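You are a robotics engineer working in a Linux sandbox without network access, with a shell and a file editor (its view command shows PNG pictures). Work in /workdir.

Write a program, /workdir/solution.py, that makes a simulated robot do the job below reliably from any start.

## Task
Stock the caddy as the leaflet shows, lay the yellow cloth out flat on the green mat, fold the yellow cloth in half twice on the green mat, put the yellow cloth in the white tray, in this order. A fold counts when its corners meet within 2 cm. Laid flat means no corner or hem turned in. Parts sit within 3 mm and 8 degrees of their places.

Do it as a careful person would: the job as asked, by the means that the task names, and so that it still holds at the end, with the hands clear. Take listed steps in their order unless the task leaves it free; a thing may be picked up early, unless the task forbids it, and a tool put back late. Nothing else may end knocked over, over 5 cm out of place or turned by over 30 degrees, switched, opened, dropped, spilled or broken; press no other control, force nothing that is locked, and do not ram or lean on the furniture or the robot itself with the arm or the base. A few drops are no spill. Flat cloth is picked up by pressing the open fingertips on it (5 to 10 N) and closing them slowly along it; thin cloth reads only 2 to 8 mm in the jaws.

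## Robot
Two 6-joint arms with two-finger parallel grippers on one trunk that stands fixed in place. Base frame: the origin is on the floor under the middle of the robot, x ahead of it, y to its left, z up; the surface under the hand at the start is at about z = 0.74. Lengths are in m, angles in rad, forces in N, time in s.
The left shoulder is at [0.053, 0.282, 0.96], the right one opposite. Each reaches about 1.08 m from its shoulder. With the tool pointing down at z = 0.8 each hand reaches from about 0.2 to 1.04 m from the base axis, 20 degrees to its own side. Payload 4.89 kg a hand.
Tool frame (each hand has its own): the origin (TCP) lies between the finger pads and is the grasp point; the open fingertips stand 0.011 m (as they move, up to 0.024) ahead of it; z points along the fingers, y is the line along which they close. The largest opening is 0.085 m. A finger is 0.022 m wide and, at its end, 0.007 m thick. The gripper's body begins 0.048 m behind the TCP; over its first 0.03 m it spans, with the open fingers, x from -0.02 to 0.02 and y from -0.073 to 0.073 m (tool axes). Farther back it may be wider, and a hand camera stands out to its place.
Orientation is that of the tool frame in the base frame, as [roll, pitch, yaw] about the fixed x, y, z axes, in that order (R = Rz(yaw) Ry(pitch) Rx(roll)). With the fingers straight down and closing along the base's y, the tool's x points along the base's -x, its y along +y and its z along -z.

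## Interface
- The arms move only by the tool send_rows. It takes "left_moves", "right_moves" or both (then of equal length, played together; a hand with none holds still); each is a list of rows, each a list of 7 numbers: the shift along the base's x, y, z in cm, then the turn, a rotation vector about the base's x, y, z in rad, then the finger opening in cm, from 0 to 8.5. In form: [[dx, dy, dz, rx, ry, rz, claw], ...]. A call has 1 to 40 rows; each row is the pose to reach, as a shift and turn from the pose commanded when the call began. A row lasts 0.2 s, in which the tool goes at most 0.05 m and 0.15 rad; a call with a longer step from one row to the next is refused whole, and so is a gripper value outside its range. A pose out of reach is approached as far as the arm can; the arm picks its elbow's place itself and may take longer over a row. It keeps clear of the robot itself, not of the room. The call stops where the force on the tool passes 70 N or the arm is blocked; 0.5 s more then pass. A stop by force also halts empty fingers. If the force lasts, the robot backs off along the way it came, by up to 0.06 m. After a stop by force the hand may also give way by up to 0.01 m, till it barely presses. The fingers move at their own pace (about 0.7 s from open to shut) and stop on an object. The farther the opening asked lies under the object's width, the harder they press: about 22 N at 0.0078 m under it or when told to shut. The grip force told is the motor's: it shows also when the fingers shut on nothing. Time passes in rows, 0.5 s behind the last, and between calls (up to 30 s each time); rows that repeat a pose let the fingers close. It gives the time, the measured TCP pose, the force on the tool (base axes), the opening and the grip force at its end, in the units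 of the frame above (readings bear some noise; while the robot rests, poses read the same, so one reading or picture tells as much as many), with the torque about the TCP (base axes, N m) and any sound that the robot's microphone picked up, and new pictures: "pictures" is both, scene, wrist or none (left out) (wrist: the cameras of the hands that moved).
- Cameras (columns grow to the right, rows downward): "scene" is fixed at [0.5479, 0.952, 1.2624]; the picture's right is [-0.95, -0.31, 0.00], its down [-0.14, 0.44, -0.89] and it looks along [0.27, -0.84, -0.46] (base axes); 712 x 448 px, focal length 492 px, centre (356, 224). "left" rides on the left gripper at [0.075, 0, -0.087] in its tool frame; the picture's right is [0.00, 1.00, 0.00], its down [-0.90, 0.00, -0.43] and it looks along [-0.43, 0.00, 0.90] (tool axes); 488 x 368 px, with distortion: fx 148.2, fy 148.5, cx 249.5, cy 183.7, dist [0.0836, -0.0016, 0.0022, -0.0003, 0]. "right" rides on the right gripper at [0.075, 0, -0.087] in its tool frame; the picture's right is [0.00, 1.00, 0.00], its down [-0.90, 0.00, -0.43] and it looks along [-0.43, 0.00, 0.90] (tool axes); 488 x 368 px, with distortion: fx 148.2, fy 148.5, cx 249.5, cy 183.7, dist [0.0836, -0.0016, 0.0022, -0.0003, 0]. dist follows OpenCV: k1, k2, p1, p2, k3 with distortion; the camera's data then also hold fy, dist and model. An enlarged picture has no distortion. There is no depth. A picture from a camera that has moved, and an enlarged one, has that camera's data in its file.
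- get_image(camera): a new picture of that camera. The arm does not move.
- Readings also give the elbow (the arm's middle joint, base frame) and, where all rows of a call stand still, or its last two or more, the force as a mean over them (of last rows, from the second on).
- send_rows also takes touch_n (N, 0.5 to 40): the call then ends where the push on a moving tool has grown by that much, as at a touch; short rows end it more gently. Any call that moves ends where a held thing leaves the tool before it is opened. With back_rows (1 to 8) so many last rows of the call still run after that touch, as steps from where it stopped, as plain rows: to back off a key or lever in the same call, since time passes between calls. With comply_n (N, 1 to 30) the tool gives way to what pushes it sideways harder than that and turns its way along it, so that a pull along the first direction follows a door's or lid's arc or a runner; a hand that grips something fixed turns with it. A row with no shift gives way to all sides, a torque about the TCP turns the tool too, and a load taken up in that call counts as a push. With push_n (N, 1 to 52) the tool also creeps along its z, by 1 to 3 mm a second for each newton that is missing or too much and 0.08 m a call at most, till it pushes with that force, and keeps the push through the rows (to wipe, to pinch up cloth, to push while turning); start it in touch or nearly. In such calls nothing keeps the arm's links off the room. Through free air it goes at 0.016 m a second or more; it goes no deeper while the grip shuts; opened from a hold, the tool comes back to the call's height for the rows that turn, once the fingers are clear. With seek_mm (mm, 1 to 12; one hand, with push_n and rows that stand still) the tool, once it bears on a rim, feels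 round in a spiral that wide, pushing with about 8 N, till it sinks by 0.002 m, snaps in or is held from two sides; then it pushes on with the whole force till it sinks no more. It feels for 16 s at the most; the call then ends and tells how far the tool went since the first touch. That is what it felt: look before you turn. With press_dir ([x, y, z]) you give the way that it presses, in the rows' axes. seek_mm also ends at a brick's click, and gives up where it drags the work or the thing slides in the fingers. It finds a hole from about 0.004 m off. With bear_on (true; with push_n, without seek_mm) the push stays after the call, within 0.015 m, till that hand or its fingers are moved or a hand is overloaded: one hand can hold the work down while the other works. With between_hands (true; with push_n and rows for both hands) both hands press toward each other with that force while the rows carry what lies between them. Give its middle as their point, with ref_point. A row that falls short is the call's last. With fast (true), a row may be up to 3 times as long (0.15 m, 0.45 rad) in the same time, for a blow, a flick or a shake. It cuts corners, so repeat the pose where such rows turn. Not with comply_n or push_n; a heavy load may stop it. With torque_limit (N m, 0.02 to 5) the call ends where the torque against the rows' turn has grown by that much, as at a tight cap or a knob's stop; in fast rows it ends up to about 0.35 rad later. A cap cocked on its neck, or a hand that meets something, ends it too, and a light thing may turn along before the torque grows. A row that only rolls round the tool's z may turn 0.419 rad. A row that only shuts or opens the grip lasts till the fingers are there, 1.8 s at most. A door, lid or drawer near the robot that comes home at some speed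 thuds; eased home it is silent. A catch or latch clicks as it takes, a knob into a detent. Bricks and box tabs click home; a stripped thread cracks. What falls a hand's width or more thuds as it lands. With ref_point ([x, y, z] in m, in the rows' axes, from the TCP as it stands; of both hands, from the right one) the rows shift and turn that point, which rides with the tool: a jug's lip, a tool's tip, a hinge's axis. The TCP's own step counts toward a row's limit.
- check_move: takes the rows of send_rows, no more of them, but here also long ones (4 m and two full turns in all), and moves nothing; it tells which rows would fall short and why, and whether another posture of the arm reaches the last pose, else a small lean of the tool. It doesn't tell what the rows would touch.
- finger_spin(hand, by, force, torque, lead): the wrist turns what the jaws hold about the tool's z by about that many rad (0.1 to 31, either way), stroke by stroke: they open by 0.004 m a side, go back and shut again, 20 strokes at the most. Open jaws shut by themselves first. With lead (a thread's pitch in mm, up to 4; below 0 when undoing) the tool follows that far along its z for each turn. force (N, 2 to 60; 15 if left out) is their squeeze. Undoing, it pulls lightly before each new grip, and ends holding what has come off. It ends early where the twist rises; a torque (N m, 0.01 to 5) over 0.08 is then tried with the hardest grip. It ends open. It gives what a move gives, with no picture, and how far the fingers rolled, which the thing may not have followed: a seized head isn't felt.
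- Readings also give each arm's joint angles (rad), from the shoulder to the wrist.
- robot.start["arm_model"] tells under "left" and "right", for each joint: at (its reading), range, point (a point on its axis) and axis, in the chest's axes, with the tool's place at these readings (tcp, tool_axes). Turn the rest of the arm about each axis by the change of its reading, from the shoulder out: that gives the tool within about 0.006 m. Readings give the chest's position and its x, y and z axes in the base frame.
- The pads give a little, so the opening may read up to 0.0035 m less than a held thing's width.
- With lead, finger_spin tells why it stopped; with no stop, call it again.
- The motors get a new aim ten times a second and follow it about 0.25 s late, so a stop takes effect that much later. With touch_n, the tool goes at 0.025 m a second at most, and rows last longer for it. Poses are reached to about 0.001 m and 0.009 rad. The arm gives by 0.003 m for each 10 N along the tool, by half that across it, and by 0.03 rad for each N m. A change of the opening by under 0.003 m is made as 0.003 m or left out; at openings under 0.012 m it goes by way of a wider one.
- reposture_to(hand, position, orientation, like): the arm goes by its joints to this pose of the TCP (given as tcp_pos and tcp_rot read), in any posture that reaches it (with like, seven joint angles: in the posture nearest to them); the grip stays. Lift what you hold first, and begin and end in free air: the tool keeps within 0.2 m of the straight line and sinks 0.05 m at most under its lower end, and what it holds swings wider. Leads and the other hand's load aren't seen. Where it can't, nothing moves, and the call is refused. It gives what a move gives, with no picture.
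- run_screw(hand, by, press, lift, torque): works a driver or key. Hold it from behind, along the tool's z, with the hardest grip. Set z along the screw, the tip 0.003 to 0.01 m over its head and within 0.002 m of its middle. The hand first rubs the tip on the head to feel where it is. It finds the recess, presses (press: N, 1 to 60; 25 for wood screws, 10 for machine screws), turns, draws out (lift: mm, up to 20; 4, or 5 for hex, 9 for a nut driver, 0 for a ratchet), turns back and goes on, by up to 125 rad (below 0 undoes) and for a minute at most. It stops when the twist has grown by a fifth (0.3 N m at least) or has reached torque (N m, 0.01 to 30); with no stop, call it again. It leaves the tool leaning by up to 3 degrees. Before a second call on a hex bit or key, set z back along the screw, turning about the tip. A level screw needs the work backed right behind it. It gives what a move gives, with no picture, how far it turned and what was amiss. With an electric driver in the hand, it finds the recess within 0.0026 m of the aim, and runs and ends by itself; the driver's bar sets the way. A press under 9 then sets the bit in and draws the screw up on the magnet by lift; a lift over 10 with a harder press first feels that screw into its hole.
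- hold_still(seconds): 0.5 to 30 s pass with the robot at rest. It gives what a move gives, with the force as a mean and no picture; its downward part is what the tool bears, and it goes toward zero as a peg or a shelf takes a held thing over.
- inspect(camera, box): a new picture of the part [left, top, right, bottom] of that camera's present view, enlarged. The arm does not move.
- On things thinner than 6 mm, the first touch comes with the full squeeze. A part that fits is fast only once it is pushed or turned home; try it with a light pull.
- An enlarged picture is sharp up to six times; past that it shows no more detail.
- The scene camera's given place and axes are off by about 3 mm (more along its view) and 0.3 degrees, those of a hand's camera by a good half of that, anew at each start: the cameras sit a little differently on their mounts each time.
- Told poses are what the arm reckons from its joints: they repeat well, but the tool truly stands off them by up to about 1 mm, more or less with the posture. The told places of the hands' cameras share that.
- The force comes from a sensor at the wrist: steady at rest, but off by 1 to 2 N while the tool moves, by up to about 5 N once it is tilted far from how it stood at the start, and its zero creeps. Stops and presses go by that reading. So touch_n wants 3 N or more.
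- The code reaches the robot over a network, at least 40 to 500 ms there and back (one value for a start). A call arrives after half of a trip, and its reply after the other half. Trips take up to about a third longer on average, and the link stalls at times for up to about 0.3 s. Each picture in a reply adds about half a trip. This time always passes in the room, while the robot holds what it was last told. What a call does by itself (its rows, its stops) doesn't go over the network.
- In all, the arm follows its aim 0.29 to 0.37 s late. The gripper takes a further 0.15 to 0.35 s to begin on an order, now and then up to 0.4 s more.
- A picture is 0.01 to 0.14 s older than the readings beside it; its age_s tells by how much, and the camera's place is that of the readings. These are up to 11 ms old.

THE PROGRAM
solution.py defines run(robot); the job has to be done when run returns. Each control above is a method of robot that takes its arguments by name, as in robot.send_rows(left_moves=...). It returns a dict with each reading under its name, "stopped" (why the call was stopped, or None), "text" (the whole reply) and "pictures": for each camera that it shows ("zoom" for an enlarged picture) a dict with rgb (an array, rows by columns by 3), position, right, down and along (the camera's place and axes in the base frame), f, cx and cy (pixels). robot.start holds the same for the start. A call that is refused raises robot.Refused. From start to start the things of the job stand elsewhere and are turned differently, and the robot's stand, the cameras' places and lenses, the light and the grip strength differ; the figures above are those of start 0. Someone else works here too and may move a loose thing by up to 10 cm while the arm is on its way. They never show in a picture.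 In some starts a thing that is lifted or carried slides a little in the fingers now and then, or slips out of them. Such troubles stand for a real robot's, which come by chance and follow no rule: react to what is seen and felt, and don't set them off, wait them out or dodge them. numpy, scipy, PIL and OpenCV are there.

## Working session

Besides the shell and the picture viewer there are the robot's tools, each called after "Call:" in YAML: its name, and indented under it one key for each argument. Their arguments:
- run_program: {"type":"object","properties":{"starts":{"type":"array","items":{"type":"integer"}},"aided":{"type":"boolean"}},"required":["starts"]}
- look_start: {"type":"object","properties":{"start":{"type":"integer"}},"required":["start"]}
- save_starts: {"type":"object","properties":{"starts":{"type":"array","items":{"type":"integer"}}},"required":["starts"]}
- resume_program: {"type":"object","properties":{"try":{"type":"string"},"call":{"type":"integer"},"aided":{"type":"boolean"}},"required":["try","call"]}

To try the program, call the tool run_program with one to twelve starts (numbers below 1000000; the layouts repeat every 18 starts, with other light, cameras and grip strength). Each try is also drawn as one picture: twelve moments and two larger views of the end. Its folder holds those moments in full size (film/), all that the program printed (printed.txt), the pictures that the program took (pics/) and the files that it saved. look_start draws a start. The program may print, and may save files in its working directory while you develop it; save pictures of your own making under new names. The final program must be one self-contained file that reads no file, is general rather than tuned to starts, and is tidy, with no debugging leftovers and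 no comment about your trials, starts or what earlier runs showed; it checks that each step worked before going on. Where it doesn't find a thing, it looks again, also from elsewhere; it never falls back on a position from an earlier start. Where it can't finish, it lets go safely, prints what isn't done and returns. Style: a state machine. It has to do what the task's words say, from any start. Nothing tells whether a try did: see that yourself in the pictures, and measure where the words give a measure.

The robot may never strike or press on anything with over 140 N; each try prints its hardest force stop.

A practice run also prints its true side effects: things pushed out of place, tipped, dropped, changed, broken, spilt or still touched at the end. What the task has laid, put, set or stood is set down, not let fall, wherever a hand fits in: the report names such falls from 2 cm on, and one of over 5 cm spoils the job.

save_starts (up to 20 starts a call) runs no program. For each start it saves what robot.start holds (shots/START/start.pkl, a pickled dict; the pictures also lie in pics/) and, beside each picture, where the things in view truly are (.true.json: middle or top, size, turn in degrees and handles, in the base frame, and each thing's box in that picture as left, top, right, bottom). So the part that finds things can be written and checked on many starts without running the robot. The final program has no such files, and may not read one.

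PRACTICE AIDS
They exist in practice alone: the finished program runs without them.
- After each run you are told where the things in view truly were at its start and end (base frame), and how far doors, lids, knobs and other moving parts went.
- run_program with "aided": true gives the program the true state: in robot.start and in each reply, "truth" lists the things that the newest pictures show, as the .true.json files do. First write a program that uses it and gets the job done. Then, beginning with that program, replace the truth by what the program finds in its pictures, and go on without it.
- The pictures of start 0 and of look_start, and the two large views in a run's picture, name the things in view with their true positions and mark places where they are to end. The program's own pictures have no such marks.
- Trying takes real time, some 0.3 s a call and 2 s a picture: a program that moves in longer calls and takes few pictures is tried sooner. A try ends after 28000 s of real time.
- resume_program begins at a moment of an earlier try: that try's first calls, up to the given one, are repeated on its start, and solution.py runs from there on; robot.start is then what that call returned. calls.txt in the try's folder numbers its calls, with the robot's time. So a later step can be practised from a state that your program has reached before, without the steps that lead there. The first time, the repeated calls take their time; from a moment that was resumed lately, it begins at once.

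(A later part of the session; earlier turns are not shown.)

```bash
cd /workdir && cat src/cloth.py
```

```text
class ClothWork:
    """The states in which the cloth is spread, folded and put away. Each one returns the next.

    A pinch from above creases a corner for good, so corners are taken only where they overhang the bench's edge.
    """

    CROSSING = {"left": -0.04, "right": -0.14}      # how far to the other side each hand is free to go
    TRAIL = heading(-0.35)      # the way in which the cloth is first drawn over the edge

    def __init__(self, rig):
        self.rig, self.hands = rig, Hands(rig)
        self.mat = self.edge = self.tray = self.sheet = self.creased = None
        self.trail_yaw, self.pinches, self.pulled, self.done = 0.0, 0, False, 0

    def missing(self):
        return ["laying the cloth out flat", "folding it twice", "putting it in the tray"][self.done:]

    def begin(self):
        """Finds the mat, the bench's edge and the tray."""
        hands = self.hands
        hands.go(right=[hands.park("right")])
        for x, y in ((0.78, 0.0), (0.84, -0.08), (0.74, 0.1)):
            view = hands.look("left", vec(x, y, 1.07), 0.1, (x - 0.22, y - 0.27), (x + 0.3, y + 0.27), "mat")
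            found = find_mat(view, self.rig.palette["left"])
            if found:
                break
        else:
            raise Failure("the mat doesn't show")
        self.mat, self.edge = found
        hands.wall = self.mat[1] - 0.55
        log('BENCH', self.mat, self.edge, true_thing(self.rig, 'green mat'))  #dbg
        hands.go(left=[hands.park("left")])
        self.find_tray()
        return self.pick_up

    def find_tray(self):
        guess = self.tray.middle if self.tray else self.mat + (0.17, -0.33)
        for offset in ((0, 0), (0.05, -0.08), (-0.08, 0.08)):
            low, high = guess + offset - 0.25, guess + offset + 0.25
            view = self.hands.look("right", at(guess + offset - (0.09, 0), 1.0), 0.35, low, high, "findtray")
            tray = Tray(view, self.rig.palette["right"], low, high)
            log('TRAY', tray.score, tray.middle, tray.yaw, true_thing(self.rig, 'white tray'))  #dbg
            if tray.score > 0.45:
                self.tray = tray
                return
        raise Failure("the tray doesn't show")

    def find_cloth(self):
        """The cloth's outline from close above, wherever it lies beside the caddy."""
        low, high = (self.edge - 0.08, self.mat[1] - 0.7), self.mat + (0.35, 0.22)
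        for y in (-0.22, -0.42, 0.0):
            try:
                place = vec(self.edge + 0.15, self.mat[1] + y, 1.1)
                points = self.hands.outline("right", place, 0.15, low, high, "seek").points
                near, far = points.min(0) - 0.04, points.max(0) + 0.04
                return self.hands.outline("right", at((near + far) / 2 - (0.04, 0), 1.0), 0.2, near, far, "heap")
            except Failure as why:
                trouble = why
        raise trouble

    def hem_spots(self, outline):
        """Spots on a hem a little way from a corner, as (flaw, place, yaw, bearing of the farthest corner)."""
        for corner in outline.corners():
            for way in (1, -1):
                for distance in (80, 70, 60):
                    point, along, _ = outline.line(corner.index, way, distance - 24, distance + 25)
                    inward, yaw = way * across(along), wrap(bearing(along) - QUARTER, math.pi)
                    point = point + (0.013 + 0.004 * (self.pinches % 3)) * inward
                    fingers = point + np.outer((-0.036, 0.036), along)
                    if (fingers[:, 0].min() > self.edge + 0.006 and self.tray.outside(fingers).min() > 0.02
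                            and point[1] > self.hands.wall + 0.105
                            and self.hands.least_lean("right", at(point, MAT_Z + 0.08), tool(yaw))[0] == 0):
                        rough = outline.line(corner.index, way, 5, distance + 20)[2]
                        away = 0 if self.creased is None else length(corner.tip - self.creased)
                        yield (corner.flaw + rough / 0.001 - distance / 30 - away / 0.02, point, yaw,
                               bearing(0.75 * along + inward))

    def pick_up(self):
        """Pinches a hem near a corner: hung from there, the cloth has one corner lowest and another next."""
        outline = self.find_cloth()
        inner = np.vstack([outline.middle, (outline.middle + outline.points[::20]) / 2])
        middle = math.inf, inner[np.minimum(abs(self.tray.outside(inner)), 0.06).argmax()], 0.0, math.pi
        flaw, point, yaw, farthest = min([*self.hem_spots(outline), middle], key=lambda spot: spot[0])
        flips = [y for y in (yaw, wrap(yaw + math.pi)) if abs(y) < 2.6]
        yaw = min(flips, key=lambda y: abs(wrap(y + bearing(-self.TRAIL) - farthest - 0.5)))
        log('HEM', flaw, point, yaw, farthest, outline.corners())  #dbg
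        self.pinches += 1
        self.hands.pinch(right=(point, yaw))
        self.pinches, self.creased = 0, None
        self.trail_yaw = wrap(yaw + bearing(-self.TRAIL) - farthest)
        return self.first_corner

    def take_corner(self, holder, taker, y, least):
        """Pulls the cloth until its trailing corner just overhangs, and takes that with the other hand.

        Tells whether it did: the corner has to lie open, and at least `least` from the holding hand.
        """
        hands, side = self.hands, SIDES[taker]
        held = side * hands.tip(holder)[1]

        def pull(distance):
            way = unit(hands.tip(holder)[:2] - tip)
            goal = hands.tip(holder) + at(way, 0) * distance / max(way[0], 0.6)
            goal[1] = min(goal[1], self.mat[1] + 0.145)     # clear of the caddy
            hands.go(**{holder: [(goal, self.rig.rot(holder))]}, step=0.02)

        for _ in range(24):
            place = vec(self.edge - 0.09, side * max(side * y + 0.02, min(held + 0.1, -0.02)), 0.87)
            low, high = (self.edge - 0.13, y - 0.18), (self.edge + 0.1, y + 0.18)
            outline = hands.outline(taker, place, 0.35, low, high, "trail" + taker)
            tip = outline.points[outline.points[:, 0].argmin()]
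            overhang, y = self.edge - tip[0], tip[1]
            corner = outline.corner_near(tip)
            ready = 1.12 < corner.angle < 1.8 and corner.blunt < 0.006 and 0.022 < self.edge - corner.tip[0] < 0.053
            log('overhang', overhang, y, corner)  #dbg
            if overhang < (0.046 if ready else 0.022):      # a tip that droops looks blunt until it is drawn up
                break
            pull(max(0.6 * (overhang - 0.04), 0.006 if ready else 0.009))
        distance, y = length((corner.tip if ready else tip) - hands.tip(holder)[:2]), corner.tip[1]
        log('CORNER', corner, distance)  #dbg
        if distance < least - 0.06:
            raise Failure("the cloth hangs bunched")
        if ready and (distance < least or side * y < min(self.CROSSING[taker], held)):
            return False
        if ready:
            body = outline.points[outline.points[:, 0] < self.edge - 0.006, 1].mean()
            hands.take_overhang(self.edge, comb=max(overhang - 0.034, 0),
                                **{taker: (y + np.clip(body - y, -0.006, 0.006), QUARTER)})
            if self.rig.width(taker) < hands.DOUBLED:
                return True
            hands.release(taker)
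        pull(0.05)          # the bench's edge opens a tip that is turned under
        return False

    def first_corner(self):
        """Trails the hanging cloth over the bench's edge, where the left hand takes its last corner."""
        hands = self.hands
        start = vec(self.edge - 0.06, 0.1)
        hands.go(right=[(at(hands.tip("right"), 1.1), tool(hands.yaw["right"]))])
        for twist in (0.0, 0.9, -0.9, 1.8, -1.8):
            hands.go(right=hands.swivel("right", at(start + 0.14 * self.TRAIL, 1.16), wrap(self.trail_yaw + twist)))
            marks = ((0, 1.16), (0, 0.97), (0.2, 0.8), (0.27, 0.775))
            hands.go(right=[(at(start + run * self.TRAIL, z), tool(hands.yaw["right"])) for run, z in marks], step=0.035)
            if self.take_corner("right", "left", start[1] - 0.04, SIDE):
                return self.second_corner
            hands.go(left=[hands.park("left")])
        raise Failure("no corner trails open")

    def second_corner(self):
        """Stretches the cloth from the pinch to that corner and trails it again: a corner next to it comes last."""
        hands = self.hands
        middle, turned = hands.join()
        hands.span -= 0.02
        hands.yaw = {"left": 0.0, "right": max(hands.yaw["right"] - turned, -hands.YAW_LIMIT)}
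        hands.pair((middle, 0.1, 0), turned=turned)

        def mark(x, height, lean=0.0):
            return vec(self.edge + x, self.mat[1] - 0.08), height, lean

        hands.pair(mark(0.08, 0.29), turned=turned / 2)
        hands.stretch(mark(0.08, 0.29), 0.4)
        log('SPAN PC', hands.span); hands.side('hangCP')  #dbg
        depth = SIDE ** 2 / max(hands.span + 0.025, SIDE + 0.005)
        hands.pair(mark(-0.07, 0.29), mark(-0.07, 0.08), mark(0.05, 0.06), mark(depth - 0.12, 0.02, -0.3), step=0.035)
        y = hands.tip("left")[1] - math.sqrt(SIDE ** 2 - depth ** 2)
        hands.release("right", opening=0.03)
        if not self.take_corner("left", "right", y, 0.7 * SIDE):
            raise Failure("the second corner doesn't trail open")
        return self.third_corner

    def lift_hem(self, taker, inward):
        """Lifts the two corners that are held, and tells whether they are the ends of a hem."""
        hands = self.hands
        lifts = {hand: [(hands.tip(hand) + 0.07 * UP, self.rig.rot(hand))] for hand in HANDS}
        lifts[taker] = [(hands.tip(taker) + (0.03, 0, 0.07), leaned(tool(QUARTER), (1, 0), 0.6))]
        hands.go(**lifts)
        _, turned = hands.join()
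        hands.span = min(hands.span - 0.02, 0.225)
        middle = vec(self.edge + 0.11, self.mat[1] - 0.03)
        hands.pair((middle, 0.2, 0), turned=turned / 2, inward=inward)
        taut = hands.stretch((middle, 0.33, 0), SIDE, inward=inward)
        log('SPAN', hands.span, taut); hands.side('hang' + taker)  #dbg
        hands.span -= 0.007
        return taut and hands.span > SIDE - 0.065

    def third_corner(self):
        """The first corner may be twisted by now, so the left hand changes it for the one under the second."""
        hands, slant = self.hands, -0.6
        self.lift_hem("right", 0.35)
        way, goal = heading(slant), vec(self.edge - 0.035, self.mat[1] - 0.03)
        marks = ((-0.1, 0.33, 0), (-0.05, 0.27, 0), (0.1, 0.12, 0), (0.23, 0.03, -0.2))
        hands.pair(*[(goal + run * way + across(way) * hands.span / 2, height, lean) for run, height, lean in marks],
                   turned=slant, step=0.035)
        hands.release("left", opening=0.03)
        if not self.take_corner("right", "left", goal[1], 0.75 * SIDE):
            raise Failure("the third corner doesn't trail open")
        hands.yaw["right"] = -QUARTER
        return self.lay_out

    def lay_out(self):
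        """Lifts the cloth by that hem and lays it on the mat, from the far side to the near."""
        hands, inward = self.hands, 0.5
        if not self.lift_hem("left", inward):
            raise Failure("the hands don't hold the two ends of a hem")

        def mark(x, height, lean):
            return self.mat + (x, 0), height, lean

        hands.pair(mark(0.02, 0.33, 0.3), mark(0.18, 0.315, 0.6), inward=inward, step=0.03, hold=3)
        hands.pair(mark(0.17, 0.28, 0.6), mark(0.02, 0.135, 0.6), mark(-0.09, 0.03, 0.8), mark(-0.135, 0.014, 0.9),
                   inward=inward, step=0.035)
        for h in HANDS: hands.close(h, 'laid')  #dbg
        hands.release(*HANDS)
        return self.check_flat

    def mat_outline(self, tag=""):
        hands = self.hands
        hands.go(right=[hands.park("right")])
        low, high = (self.edge - 0.06, self.mat[1] - 0.24), self.mat + 0.21
        place = at(self.mat - (0.02, 0), 1.04)
        points = hands.outline("left", place, 0.1, low, high).points
        return hands.outline("left", place, 0.1, points.min(0) - 0.02, points.max(0) + 0.02, tag)

    def measure(self, width, depth, tag=""):
        """Looks at the cloth on the mat, which has to be a clean sheet within these limits along y and x."""
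        self.sheet = sheet = Sheet(self.mat_outline(tag))
        truth(self.rig, tag); log('SHEET', sheet)  #dbg
        low, high = np.transpose([width, depth] * 2)
        if np.any(sheet.lengths < low) or np.any(sheet.lengths > high) or sheet.rough > 0.003:
            raise Failure("the cloth doesn't lie as it should")
        return sheet

    def check_flat(self):
        """Looks at the spread cloth and smooths out curled corners."""
        hands, limits = self.hands, [(0.28, 0.31)] * 2
        sheet = self.measure(*limits, "flat")
        curled = [key for key, gap in sheet.gap.items() if 0.0065 < gap < 0.014]
        for key in curled:
            hand, other = HANDS[::key[1]]
            hands.go(**{other: [hands.park(other)]})
            hands.unfurl(hand, sheet.corner[key], unit(sheet.corner[key] - sheet.middle))
        if curled:
            sheet = self.measure(*limits, "wiped")
        if np.any(np.abs([*sheet.corner.values()] - self.mat) > MAT_HALF + 0.003):
            raise Failure("the cloth lies partly off the mat")
        self.creased = sheet.turned_in()
        if self.creased is not None:
            raise Failure("a corner is turned in")
        self.done = 1
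        return self.fold_once

    def fold_once(self):
        """Lifts the cloth by its middle line and lays it doubled, one end just over the bench's edge."""
        hands, corner = self.hands, self.sheet.corner
        ends = {hand: (corner[1, side] + corner[-1, side]) / 2 for hand, side in SIDES.items()}
        line = unit(ends["left"] - ends["right"])
        yaw = -QUARTER
        hands.go(**{hand: [(at(ends[hand], 0.9), tool(yaw))] for hand in HANDS})
        hands.pinch(**{hand: (ends[hand] - side * 0.013 * line, yaw + bearing(line) - QUARTER)
                       for hand, side in SIDES.items()})
        middle, _ = hands.join()
        hands.yaw = {hand: yaw for hand in HANDS}
        hands.span -= 0.005
        hands.stretch((middle - (0.02, 0), 0.18, 0), SIDE - 0.01, inward=0)
        log('SPAN F', hands.span)  #dbg

        def mark(y, height, lean):
            return vec(self.edge + SIDE / 2 - 0.022, self.mat[1] - y), height, lean

        hands.pair(mark(0.0, 0.18, 0), turned=-yaw / 2, inward=0)
        hands.pair(mark(-0.11, 0.17, 0.2), turned=-yaw, inward=0, hold=2)
        hands.pair(mark(-0.1, 0.125, 0.3), mark(0.0, 0.035, 0.6), mark(0.04, 0.016, 0.7),
                   turned=-yaw, inward=0, step=0.025)
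        hands.release(*HANDS)
        hands.pair(mark(0.0, 0.2, 0), turned=-yaw / 2, inward=0)
        return self.fold_twice

    def fold_twice(self):
        """Takes the overhanging end, both layers, and carries it over onto the far end."""
        hands = self.hands
        corner = self.measure((0.137, 0.158), (0.28, 0.312), "fold1").corner
        near, far = ([corner[end, side] for side in (1, -1)] for end in (-1, 1))
        overhang = self.edge - np.array(near)[:, 0]
        log('OVER', overhang)  #dbg
        if overhang.min() < 0.011 or overhang.max() > 0.036:
            raise Failure("the fold's end doesn't overhang as it should")
        hands.go(left=[(vec(self.edge - 0.05, near[0][1] + 0.08, 0.9), tool())])
        hands.take_overhang(self.edge, 0.15, **{hand: (corner[-1, side][1] - side * 0.015, -side * QUARTER)
                                                for hand, side in SIDES.items()})
        start = hands.join()[0]
        turned = sum(bearing(left - right) - QUARTER for left, right in (near, far))
        goal = np.mean(far, 0) - (0.0105 + overhang.mean(), 0)
        for share, height, lean in ((0.13, 0.08, 0.8), (0.4, 0.125, 0.3), (0.68, 0.115, -0.1), (0.89, 0.05, -0.15)):
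            hands.pair((start + share * (goal - start), height, lean), turned=share * turned, inward=0.15, step=0.02)
        hands.pair((goal, 0.012, -0.1), turned=turned, inward=0.15, step=0.02, hold=1)
        hands.go(**{h: [(hands.tip(h) + (0.008, 0, 0), self.rig.rot(h), 0.018)] for h in HANDS}, hold=1)
        hands.go(**{h: [(hands.tip(h) + away, self.rig.rot(h)) for away in ((0.025, 0, 0), (0.03, 0, 0.07))]
                    for h in HANDS}, step=0.01)
        return self.check_folds

    def tow_marks(self):
        """The places and heights that lead over the tray's corner, and the hand's lean at the last of them."""
        tray = self.tray
        diagonal, nearer = (heading(tray.yaw - QUARTER / 2 - veer) for veer in (0, np.clip(tray.yaw, 0, 0.2)))
        marks = [at(tray.middle + run, TRAY_Z + height) for run, height in (
            (-0.19 * diagonal, 0.035), (-0.15 * diagonal, 0.045), (-0.06 * diagonal, 0.045), (0 * diagonal, 0.04),
            (0.055 * nearer, 0.025), (0.078 * nearer, 0.011))]
        return marks, self.hands.least_lean("right", marks[-1], tool(bearing(nearer)))[0]

    def pull_tray(self):
        """Draws the tray a little nearer by its front wall."""
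        hands, tray = self.hands, self.tray
        ahead, rot = heading(tray.yaw), tool(tray.yaw)
        spot = tray.middle - (TRAY_HALF - 0.035) * ahead
        hands.go(right=[(at(spot, z), rot, 0.07) for z in (0.84, RIM_Z + 0.01)])
        rot = self.rig.rot("right")
        hands.go(right=[(at(spot, TRAY_Z + 0.004), rot)], touch_n=10)
        hands.go(right=[(at(spot - 0.055 * ahead, TRAY_Z + 0.004), rot)], touch_n=20)
        hands.go(right=[(at(spot - 0.04 * ahead, z), rot) for z in (TRAY_Z + 0.006, 0.84)])
        self.pulled = True
        self.find_tray()

    def check_folds(self):
        self.measure((0.137, 0.165), (0.137, 0.157), "fold2")
        self.done = 2
        self.hands.go(left=[self.hands.park("left")])
        self.find_tray()
        if self.tow_marks()[1] > 0.6 and not self.pulled:
            self.pull_tray()
        return self.put_away

    def put_away(self):
        """Tows the folded cloth into the tray by the corner at which its outer layer wraps the others."""
        hands, corner = self.hands, self.sheet.corner
        behind = unit(corner[1, 1] - corner[-1, -1])
        spot, rot = corner[-1, -1] + 0.026 * behind, tool(bearing(-behind))

        def low(height, opening):
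            return at(spot, MAT_Z + height) - rot[:, 2] * fingertip(opening), rot, opening

        hands.move(right=[low(0.1, 0.08), low(0.05, 0.08), low(0.002, 0.08)], hold=1)
        for opening in (0.06, 0.04, 0.025, 0.012, 0, 0):
            hands.move(right=[low(0.0015, opening)], hold=1)
        hands.close('right', 'towgrip'); log('TOWGRIP', self.rig.width('right'), self.tow_marks()[1]); truth(self.rig, 'grip')  #dbg
        if self.rig.width("right") < 0.0028:
            raise Failure("missed the folded cloth")
        marks = self.tow_marks()[0]
        marks.insert(0, at(spot + 0.02 * unit(unit(marks[0][:2] - spot) - behind), MAT_Z + 0.017))
        path, here, trailer = [], at(spot, MAT_Z), spot + 0.06 * behind
        for mark in marks:
            for place in np.linspace(here, mark, math.ceil(length(mark - here) / 0.014) + 1)[1:]:
                ahead = unit(place[:2] - trailer)
                trailer = place[:2] - 0.06 * ahead
                path.append((place, tool(bearing(ahead))))
            here = mark
        hands.go(right=path, swing=0.1)
        hands.side('tow', ['right']); truth(self.rig, 'tow')  #dbg
        hands.release("right", opening=0.026)
        hands.side('let', ['right']); truth(self.rig, 'let')  #dbg
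        ridge, rot = marks[-1] - 0.012 * at(ahead, 0), tool(bearing(across(ahead)))
        hands.go(right=[(ridge + 0.07 * UP, rot, 0.0), (ridge + 0.035 * UP, rot)], hold=1)
        self.rig.move(right=[hands.pose("right", ridge, rot)], touch_n=6)
        hands.side('pat', ['right']); truth(self.rig, 'pat')  #dbg
        hands.go(right=[(ridge + 0.09 * UP, rot)])
        return self.check_tray

    def check_tray(self):
        hands = self.hands
        self.find_tray()
        middle = self.tray.middle
        outline = hands.outline("right", at(middle - (0.09, 0), 0.95), 0.35, middle - 0.2, middle + 0.2, "tray")
        truth(self.rig, 'tray'); log('INTRAY', self.tray.outside(outline.points).max(), outline.area, cv2.minAreaRect(np.float32(outline.points))[1])  #dbg
        if self.tray.outside(outline.points).max() > 0.012:
            raise Failure("the cloth hangs out of the tray")
        self.done = 3
        hands.go(right=[hands.park("right")])
        return None

    def recover(self):
        """Trails what is still held over the bench's edge onto the mat, and clears the hands away."""
        hands, rig, self.done = self.hands, self.rig, 0
        holder = next((hand for hand in ("right", "left") if hands.holds(hand)), None)
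        for hand in HANDS:
            if hand != holder:
                rig.move(**{hand: [(None, None, max(rig.grip[hand], 0.03))]}, hold=1)
            if hands.tip(hand)[2] < 0.85:
                back = rig.pos(hand) - (0.04, 0, 0) * rig.rot(hand)[:, 2]
                rig.move(**{hand: [(back, None, None), (back + 0.1 * UP, None, None)]}, step=0.02)
        for hand in HANDS:
            if hand != holder:
                aside = vec(self.edge - 0.06, np.clip(hands.tip(hand)[1] + SIDES[hand] * 0.1, -0.4, 0.4), 0.96)
                hands.go(**{hand: [(aside, tool()), hands.park(hand)]})
        if holder:
            start, end = vec(self.edge - 0.06, -SIDES[holder] * 0.1), self.mat + (0.145, SIDES[holder] * 0.12)
            marks = ((0.3, 1.17), (0, 1.17), (0, 1.0), (0.45, 0.81), (0.8, 0.78), (1, 0.765))
            way = [(at(start + share * (end - start), z), tool()) for share, z in marks]
            hands.go(**{holder: [(at(hands.tip(holder), 1.1), tool()), *way]}, step=0.035)
            hands.release(holder, opening=0.03)
            hands.go(**{holder: [hands.park(holder)]})
        return self.pick_up if self.tray else self.begin
```

```bash
cd /workdir && cat src/hands.py src/sight.py src/main.py
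```

```text
# ---------------------------------------------------------------- handling cloth

class Hands:
    """The moves by which the hands handle cloth. Places are those of the fingertips."""

    LAYER = 0.0008          # jaws that read more than this hold cloth
    DOUBLED = 0.0025        # and more than this, two layers of it
    YAW_LIMIT = 2.1

    def __init__(self, rig):
        self.rig = rig
        self.yaw = {hand: 0.0 for hand in HANDS}
        self.span = 0.0
        self.wall = -math.inf       # the least y that a forearm may go to

    def tip(self, hand):
        return self.rig.pos(hand) + TIP * self.rig.rot(hand)[:, 2]

    def holds(self, hand):
        return self.rig.grip[hand] == 0 and self.rig.width(hand) > self.LAYER

    def least_lean(self, hand, tip, rot):
        """How far the hand has to lean outward from `rot` to reach `tip`, and the orientation it then has."""
        for angle in np.arange(0, 1.0, 0.02):
            tilted = leaned(rot, (tip - self.rig.shoulder[hand])[:2], angle)
            if self.rig.reaches(hand, tip - TIP * tilted[:, 2], tilted):
                return angle, tilted
        return math.inf, rot

    def pose(self, hand, tip, rot, opening=None):
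        rot, rig = self.least_lean(hand, tip, rot)[1], self.rig
        for _ in range(25):
            if rig.shoulder[hand][1] + rig.wrist(hand, tip - TIP * rot[:, 2], rot)[0][1] < self.wall:
                rot = leaned(rot, (0, -1), 0.02)
        return tip - TIP * rot[:, 2], rot, opening

    def move(self, **orders):
        """Rig.move, which fails where a hand is stopped, falls short or loses its cloth."""
        holders = [hand for hand in HANDS if self.holds(hand)]
        stop = self.rig.move(**orders)
        if stop:
            raise Failure(stop)
        for hand in HANDS:
            if hand in holders and self.rig.grip[hand] == 0 and not self.holds(hand):
                raise Failure(f"the cloth slipped from the {hand} hand")
            goal = orders[hand][-1][0] if hand in orders else None
            if goal is not None and length(goal - self.rig.pos(hand)) > 0.012:
                raise Failure(f"the {hand} hand fell short")

    def go(self, **orders):
        """Takes left= and right= lists of (place, orientation[, opening])."""
        for hand in HANDS:
            if hand in orders:
                orders[hand] = [self.pose(hand, *mark) for mark in orders[hand]]
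        self.move(**orders)

    def swivel(self, hand, place, yaw, opening=None):
        """Marks that take an upright hand to a place and a yaw, turning by way of the front."""
        start, before = self.tip(hand), self.yaw[hand]
        self.yaw[hand] = yaw = float(np.clip(yaw, -self.YAW_LIMIT, self.YAW_LIMIT))
        return [((start + place) / 2, tool((before + yaw) / 2), opening), (place, tool(yaw))]

    def park(self, hand):
        self.yaw[hand] = 0.0
        return resting_place(hand), tool(), OPEN

    def look(self, hand, place, pitch, low, high, tag=""):
        self.yaw[hand] = 0.0
        self.go(**{hand: [(place, tool(0, pitch), OPEN)]}, hold=1)
        view = self.rig.zoom(hand, box_points(low, high, MAT_Z), tag)
        truth(self.rig)  #dbg
        return view

    def outline(self, hand, place, pitch, low, high, tag=""):
        chart = Chart(self.look(hand, place, pitch, low, high, tag), low, high, MAT_Z + 0.001)
        return Outline(chart, self.rig.palette[hand])

    def pinch(self, **spots):
        """Presses open fingertips on the cloth at each (place, yaw) and closes them, which raises a ridge."""
        opening, ways = 0.048, {}
        for hand, (point, yaw) in spots.items():
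            ways[hand] = [(at(point, MAT_Z + height), tool(yaw), opening) for height in (0.08, 0.03, 0.009)]
            self.yaw[hand] = yaw
        self.go(**ways)
        for widths in ([opening] * 5, [0.6 * opening] * 2, [0.3 * opening] * 2, [0, 0]):
            for _ in range(3):
                if not self.rig.move(**{hand: [(None, None, width) for width in widths] for hand in spots},
                                     grip_step=0.009, push_n=8, press_dir=DOWN):
                    break
                widths = widths[-1:] * 2
        self.go(**{hand: [(self.tip(hand) + 0.025 * UP, self.rig.rot(hand))] for hand in spots}, step=0.013)
        log('PINCH', {h: self.rig.width(h) for h in spots})  #dbg
        if any(self.rig.width(hand) < 0.0018 for hand in spots):
            raise Failure("the pinch raised no ridge")

    def unfurl(self, hand, corner, outward):
        """Sweeps the fingertips just over the cloth toward a curled corner, and pats that down."""
        rot = tool(wrap(bearing(outward), math.pi))

        def mark(run, height):
            return self.pose(hand, at(corner + run * outward, MAT_Z + height), rot, 0.0)

        self.move(**{hand: [mark(-0.055, 0.12), mark(-0.055, 0.012)]})
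        self.rig.move(**{hand: [mark(-0.05, 0.0035), mark(-0.012, 0.0035), mark(-0.008, -0.002)]}, step=0.006, touch_n=5)
        self.move(**{hand: [mark(-0.008, 0.12)]})

    def take_overhang(self, edge, splay=0.0, comb=0.0, **spots):
        """Grips the cloth by its faces where it overhangs the bench's edge, at each (y, yaw).

        The jaws draw back by `comb` as they close, which straightens a curled tip.
        """
        def orientation(hand, lean):
            return turn(-SIDES[hand] * splay * UP) @ leaned(tool(self.yaw[hand]), (1, 0), lean)

        def pose(hand, lean, gap, z, opening):
            rot = orientation(hand, lean)
            lower_tip = vec(edge - 0.005 - gap - 0.011 * splay, spots[hand][0], z)
            return lower_tip + rot[:, 1] * np.sign(rot[2, 1]) * opening / 2 - rot[:, 2] * fingertip(opening), rot, opening

        def lower_finger(*marks, **options):
            self.move(**{hand: [pose(hand, lean, *mark) for mark in marks] for hand in spots}, **options)

        self.yaw.update({hand: yaw for hand, (_, yaw) in spots.items()})
        lean = next((lean for lean in (1.45, 1.35, 1.25) if len(spots) == 1 and all(
            self.rig.reaches(hand, *pose(hand, lean, 0.05, 0.69, 0.065)[:2]) for hand in spots)), 1.1)
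        self.go(**{hand: [(vec(edge - 0.06, y + SIDES[hand] * 0.2 * splay, 0.82), orientation(hand, 0.7), 0.065)]
                   for hand, (y, _) in spots.items()})
        lower_finger((0.05, 0.75, 0.065), (0.045, 0.693, 0.065), (0, 0.693, 0.065))
        for h in spots: self.close(h, 'under')  #dbg
        lower_finger((0, 0.717, 0.06), (0.45 * comb, 0.732, 0.055), step=0.01, hold=1)
        lower_finger((0.7 * comb, 0.738, 0.03), (0.9 * comb, TABLE_Z, 0.012), hold=1)
        lower_finger((comb, 0.741, 0.0), hold=2)
        for h in spots: self.close(h, 'grip')  #dbg
        lower_finger((0, 0.77, 0.0))
        log('EDGE', {h: self.rig.width(h) for h in spots}, lean, comb)  #dbg
        if not all(self.holds(hand) for hand in spots):
            raise Failure("missed the overhanging cloth")

    def join(self):
        """Takes the hands as a pair; gives their middle, and how far their line is turned from the y axis."""
        left, right = (self.tip(hand)[:2] for hand in HANDS)
        self.span = length(left - right)
        return (left + right) / 2, wrap(bearing(left - right) - QUARTER)

    def pair(self, *marks, turned=0.0, inward=0.35, **options):
        """Carries the pair through marks of (middle, height over the mat, lean), fingers swung `inward`."""
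        spin = turn(turned * UP)
        self.go(**{hand: [(at(middle, MAT_Z + height) + spin @ vec(0, side * self.span / 2, 0),
                           spin @ leaned(leaned(tool(self.yaw[hand]), (0, -side), inward), (1, 0), lean))
                          for middle, height, lean in marks] for hand, side in SIDES.items()}, **options)

    def stretch(self, mark, limit, **posture):
        """Parts the pair until the cloth between them pulls; tells whether it did within `limit`."""
        def tension():
            self.pair(mark, hold=2, **posture)
            return (self.rig.force("right") - self.rig.force("left")) @ unit(self.tip("left") - self.tip("right")) / 2

        slack = tension()
        while self.span < limit:
            self.span += 0.007
            if tension() - slack > 1.5:
                return True
        return False

    def release(self, *hands, opening=0.02):
        """Opens the fingers and draws them back and up."""
        self.move(**{hand: [(None, None, opening)] for hand in hands}, hold=1)
        back = {hand: self.tip(hand) - self.rig.rot(hand)[:, 2] * (0.04, 0.04, 0.018) for hand in hands}
        self.go(**{hand: [(back[hand] + lift * UP, self.rig.rot(hand)) for lift in (0, 0.08)] for hand in hands})

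    def close(self, hand, tag):  #dbg
        t = self.tip(hand)  #dbg
        self.rig.zoom(hand, box_points(t[:2] - 0.04, t[:2] + 0.04, t[2] - 0.03, t[2] + 0.03), tag); truth(self.rig)  #dbg
    def side(self, tag, hands=HANDS):  #dbg
        t = np.mean([self.tip(h) for h in hands], 0)  #dbg
        self.rig.zoom('scene', box_points(t[:2] - 0.2, t[:2] + 0.2, 0.7, t[2] + 0.03), tag); truth(self.rig)  #dbg
def truth(rig, tag=None):  #dbg
    c = true_thing(rig, 'yellow cloth')  #dbg
    if c:  #dbg
        p = np.array(c['own_corners']); d = sorted(round(1000 * length(p[i] - p[j])) for i in range(4) for j in range(i))  #dbg
        log('RES ' + tag if tag else '   cloth', d, c['own_corners'], c['lies_open'], c['top_z'])  #dbg


# ---------------------------------------------------------------- the mat, the tray and the cloth in pictures

SIDE = 0.295            # of the cloth
MAT_Z, TRAY_Z, RIM_Z = 0.742, 0.744, 0.765
MAT_HALF = vec(0.19, 0.185)
TRAY_HALF = 0.11


def find_mat(view, palette):
    """The mat's middle and the x of the bench's front edge before it; None where they don't show whole."""
    chart = Chart(view, (0.45, -0.5), (1.25, 0.45), MAT_Z)
    outline = chart.outline(view.sample(chart.points, view.shares["mat"]) > 0.5)
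    if outline is None:
        return None
    low, high = np.percentile(outline, (5, 95), axis=0)
    log('MAT', low, high, high - low)  #dbg
    if np.abs(high - low - 2 * MAT_HALF).max() > 0.015:
        return None
    strip = Chart(view, (low[0] - 0.12, low[1]), (low[0] - 0.008, high[1]), TABLE_Z, 0.0005)
    rise = np.median(ndimage.gaussian_filter1d(palette.tint(strip.rgb)[..., 2], 2, axis=0, order=1), axis=1)
    rise *= ndimage.minimum_filter1d(view.sample(strip.points, view.clear).min(1), 21)
    return ((low + high) / 2, strip.points[rise.argmax(), 0, 0] - 0.002) if rise.max() > 0.02 else None


class Tray:
    """Found by its rim, which is brighter than what lies just outside it."""

    def __init__(self, view, palette, low, high):
        chart = Chart(view, low, high, RIM_Z, 0.0015)
        tint = palette.tint(chart.rgb)
        light = tint[..., 2] + tint[..., 1].clip(-0.1, 0.1)
        seen = view.sample(chart.points, view.clear) > 0.99
        size = light.shape[::-1]
        rim, gap, run = round((TRAY_HALF - 0.0025) / chart.cell), 4, round(1.7 * TRAY_HALF / chart.cell)
        self.score = 0
        for yaw in np.arange(-QUARTER / 2, QUARTER / 2, 0.02):
            warp = cv2.getRotationMatrix2D((size[0] / 2, size[1] / 2), -math.degrees(yaw), 1)
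            level, valid = (cv2.warpAffine(np.float32(layer), warp, size) for layer in (light, seen))
            sides = []
            for axis, way in ((0, 1), (0, -1), (1, 1), (1, -1)):
                step = np.clip(level - np.roll(level, -way * gap, axis), -0.1, 0.12)
                step *= (valid > 0.99) & (np.roll(valid, -way * gap, axis) > 0.99)
                sides.append(np.roll(ndimage.uniform_filter1d(step, run, 1 - axis), -way * rim, axis))
            total = (np.mean(sides, 0) + np.min(sides, 0)) / 0.24
            if total.max() > self.score:
                row, column = np.unravel_index(total.argmax(), total.shape)
                place = cv2.invertAffineTransform(warp) @ vec(column, row, 1)
                self.score, self.middle, self.yaw = float(total.max()), chart.low + place[::-1] * chart.cell, yaw

    def outside(self, points):
        """How far points lie outside its rim."""
        return np.abs((points - self.middle) @ turn(self.yaw * UP)[:2, :2]).max(-1) - TRAY_HALF


def fit_line(points):
    """The middle, the direction and the scatter of points that follow each other along a line."""
    middle = points.mean(0)
    direction = np.linalg.svd(points - middle, full_matrices=False)[2][0]
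    direction *= np.sign(direction @ (points[-1] - points[0]))
    return middle, direction, float(np.std((points - middle) @ across(direction)))


def crossing(p, a, q, b):
    return p + a * ((q - p) @ across(b)) / (a @ across(b))


class Outline:
    """The cloth's outer edge seen from above: a point for each millimetre, counterclockwise."""

    def __init__(self, chart, palette):
        red, blue, light = cv2.split(palette.tint(chart.rgb))
        yellow = (blue < -0.35) & (abs(red - 0.16) < 0.28) & (light > -1.9)
        edge = chart.outline(ndimage.binary_opening(yellow))
        self.area = 0 if edge is None else cv2.contourArea(np.float32(edge), oriented=True)
        if abs(self.area) < 0.004:
            raise Failure("the cloth doesn't show")
        edge = ndimage.gaussian_filter1d(edge if self.area > 0 else edge[::-1], 1.0, axis=0, mode="wrap")
        run = np.r_[0, np.cumsum(np.linalg.norm(np.roll(edge, -1, 0) - edge, axis=1))]
        marks = np.arange(0, run[-1], 0.001)
        self.points = np.stack([np.interp(marks, run[:-1], values, period=run[-1]) for values in edge.T], 1)
        self.area = abs(self.area)
        self.middle = cv2.convexHull(np.float32(self.points))[:, 0].mean(0).astype(float)

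    def line(self, index, way, first, last):
        """The line through the stretch that lies from `first` to `last` mm past a point."""
        return fit_line(self.points[(index + way * np.arange(first, last)) % len(self.points)])

    def gap(self, point):
        return float(np.linalg.norm(self.points - point, axis=1).min())

    def corners(self):
        ahead, behind = (np.roll(self.points, shift, 0) - self.points for shift in (-15, 15))
        sine = ahead[:, 0] * behind[:, 1] - ahead[:, 1] * behind[:, 0]
        angle = np.arctan2(sine, (ahead * behind).sum(1)) % (2 * math.pi)
        sharpest = (angle == ndimage.minimum_filter1d(angle, 31, mode="wrap")) & (angle <= max(2.4, angle.min()))
        return [Corner(self, index) for index in np.flatnonzero(sharpest)]

    def corner_near(self, point):
        return min(self.corners(), key=lambda corner: length(corner.tip - point))


class Corner:
    """A point of an outline. Its flaw tells how unlike a true corner of the cloth it is."""

    def __init__(self, outline, index):
        (p, a, rough_a), (q, b, rough_b) = (outline.line(index, way, 5, 32) for way in (1, -1))
        self.index = index
        self.angle = math.acos(np.clip(a @ b, -1, 1))
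        self.tip = crossing(p, a, q, b) if math.sin(self.angle) > 0.3 else outline.points[index]
        self.blunt = outline.gap(self.tip)
        self.flaw = abs(self.angle - QUARTER) / 0.15 + self.blunt / 0.0015 + (rough_a + rough_b) / 0.0006
    def __repr__(s): return f"C({s.tip.round(3)} a{math.degrees(s.angle):.0f} b{s.blunt*1000:.1f} f{s.flaw:.1f})"  #dbg


class Sheet:
    """An outline taken as four sides. Corners go by (1 far or -1 near, 1 left or -1 right)."""

    ROUND = ((1, -1), (1, 1), (-1, 1), (-1, -1))

    def __init__(self, outline):
        box = cv2.boxPoints(cv2.minAreaRect(np.float32(outline.points))).astype(float)
        box = sorted(box, key=lambda p: wrap(bearing(p - box.mean(0)) - QUARTER))
        marks = [np.linalg.norm(outline.points - p, axis=1).argmin() for p in box]
        runs = [(b - a) % len(outline.points) for a, b in zip(marks, np.roll(marks, -1))]
        if min(runs) < 60:
            raise Failure("the cloth doesn't lie square")
        sides = [outline.line(mark, 1, run // 8, run - run // 8) for mark, run in zip(marks, runs)]
        tips = [crossing(*sides[k - 1][:2], *sides[k][:2]) for k in range(4)]
        self.corner = dict(zip(self.ROUND, tips))
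        self.middle = np.mean(tips, 0)
        self.lengths = np.linalg.norm(np.roll(tips, -1, 0) - tips, axis=1)     # far, left, near, right
        self.rough = max(scatter for _, _, scatter in sides)
        self.gap = {key: outline.gap(tip) for key, tip in self.corner.items()}
        self.angle = {key: outline.corner_near(tip).angle for key, tip in self.corner.items()}

    def turned_in(self):
        """Where a corner is missing from the square, if one is."""
        return next((tip for key, tip in self.corner.items() if self.gap[key] > 0.008 or self.angle[key] > 1.95), None)
    def __repr__(s): return f"Sheet({s.middle.round(3)} L{(s.lengths*1000).round()} a{[round(math.degrees(c)) for c in s.angle.values()]} g{np.round(np.array([*s.gap.values()])*1000,1)} r{s.rough*1000:.1f})"  #dbg


# ---------------------------------------------------------------- the job

PATIENCE = 12           # failed steps after which a job is given up
PATIENCE = 4  #dbg


def carry_out(job, refusal):
    """Runs a job's states to their end. A failed state leads to its recovery; tells whether it got there."""
    state, failures, in_a_row = job.begin, 0, 0
    while state:
        log("STATE", state.__name__, job.rig.last["time"])  #dbg
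        if in_a_row > 3 or (failures > PATIENCE and not in_a_row):
            return False
        try:
            state, in_a_row = state(), 0
        except (Failure, refusal, ValueError) as why:
            print(f"{state.__name__}: {why}")
            log("FAIL", state.__name__, why); Hands(job.rig).side("fail")  #dbg
            if isinstance(why, ValueError): import traceback; log(traceback.format_exc())  #dbg
            state, failures, in_a_row = job.recover, failures + 1, in_a_row + 1
    return True


def run(robot):
    rig = Rig(robot)
    jobs = Stocking(rig), ClothWork(rig)
    for job in jobs:
        if not carry_out(job, robot.Refused):
            print("Not done:", ", ".join(step for job in jobs for step in job.missing()))
            return
    print("All done.")
```

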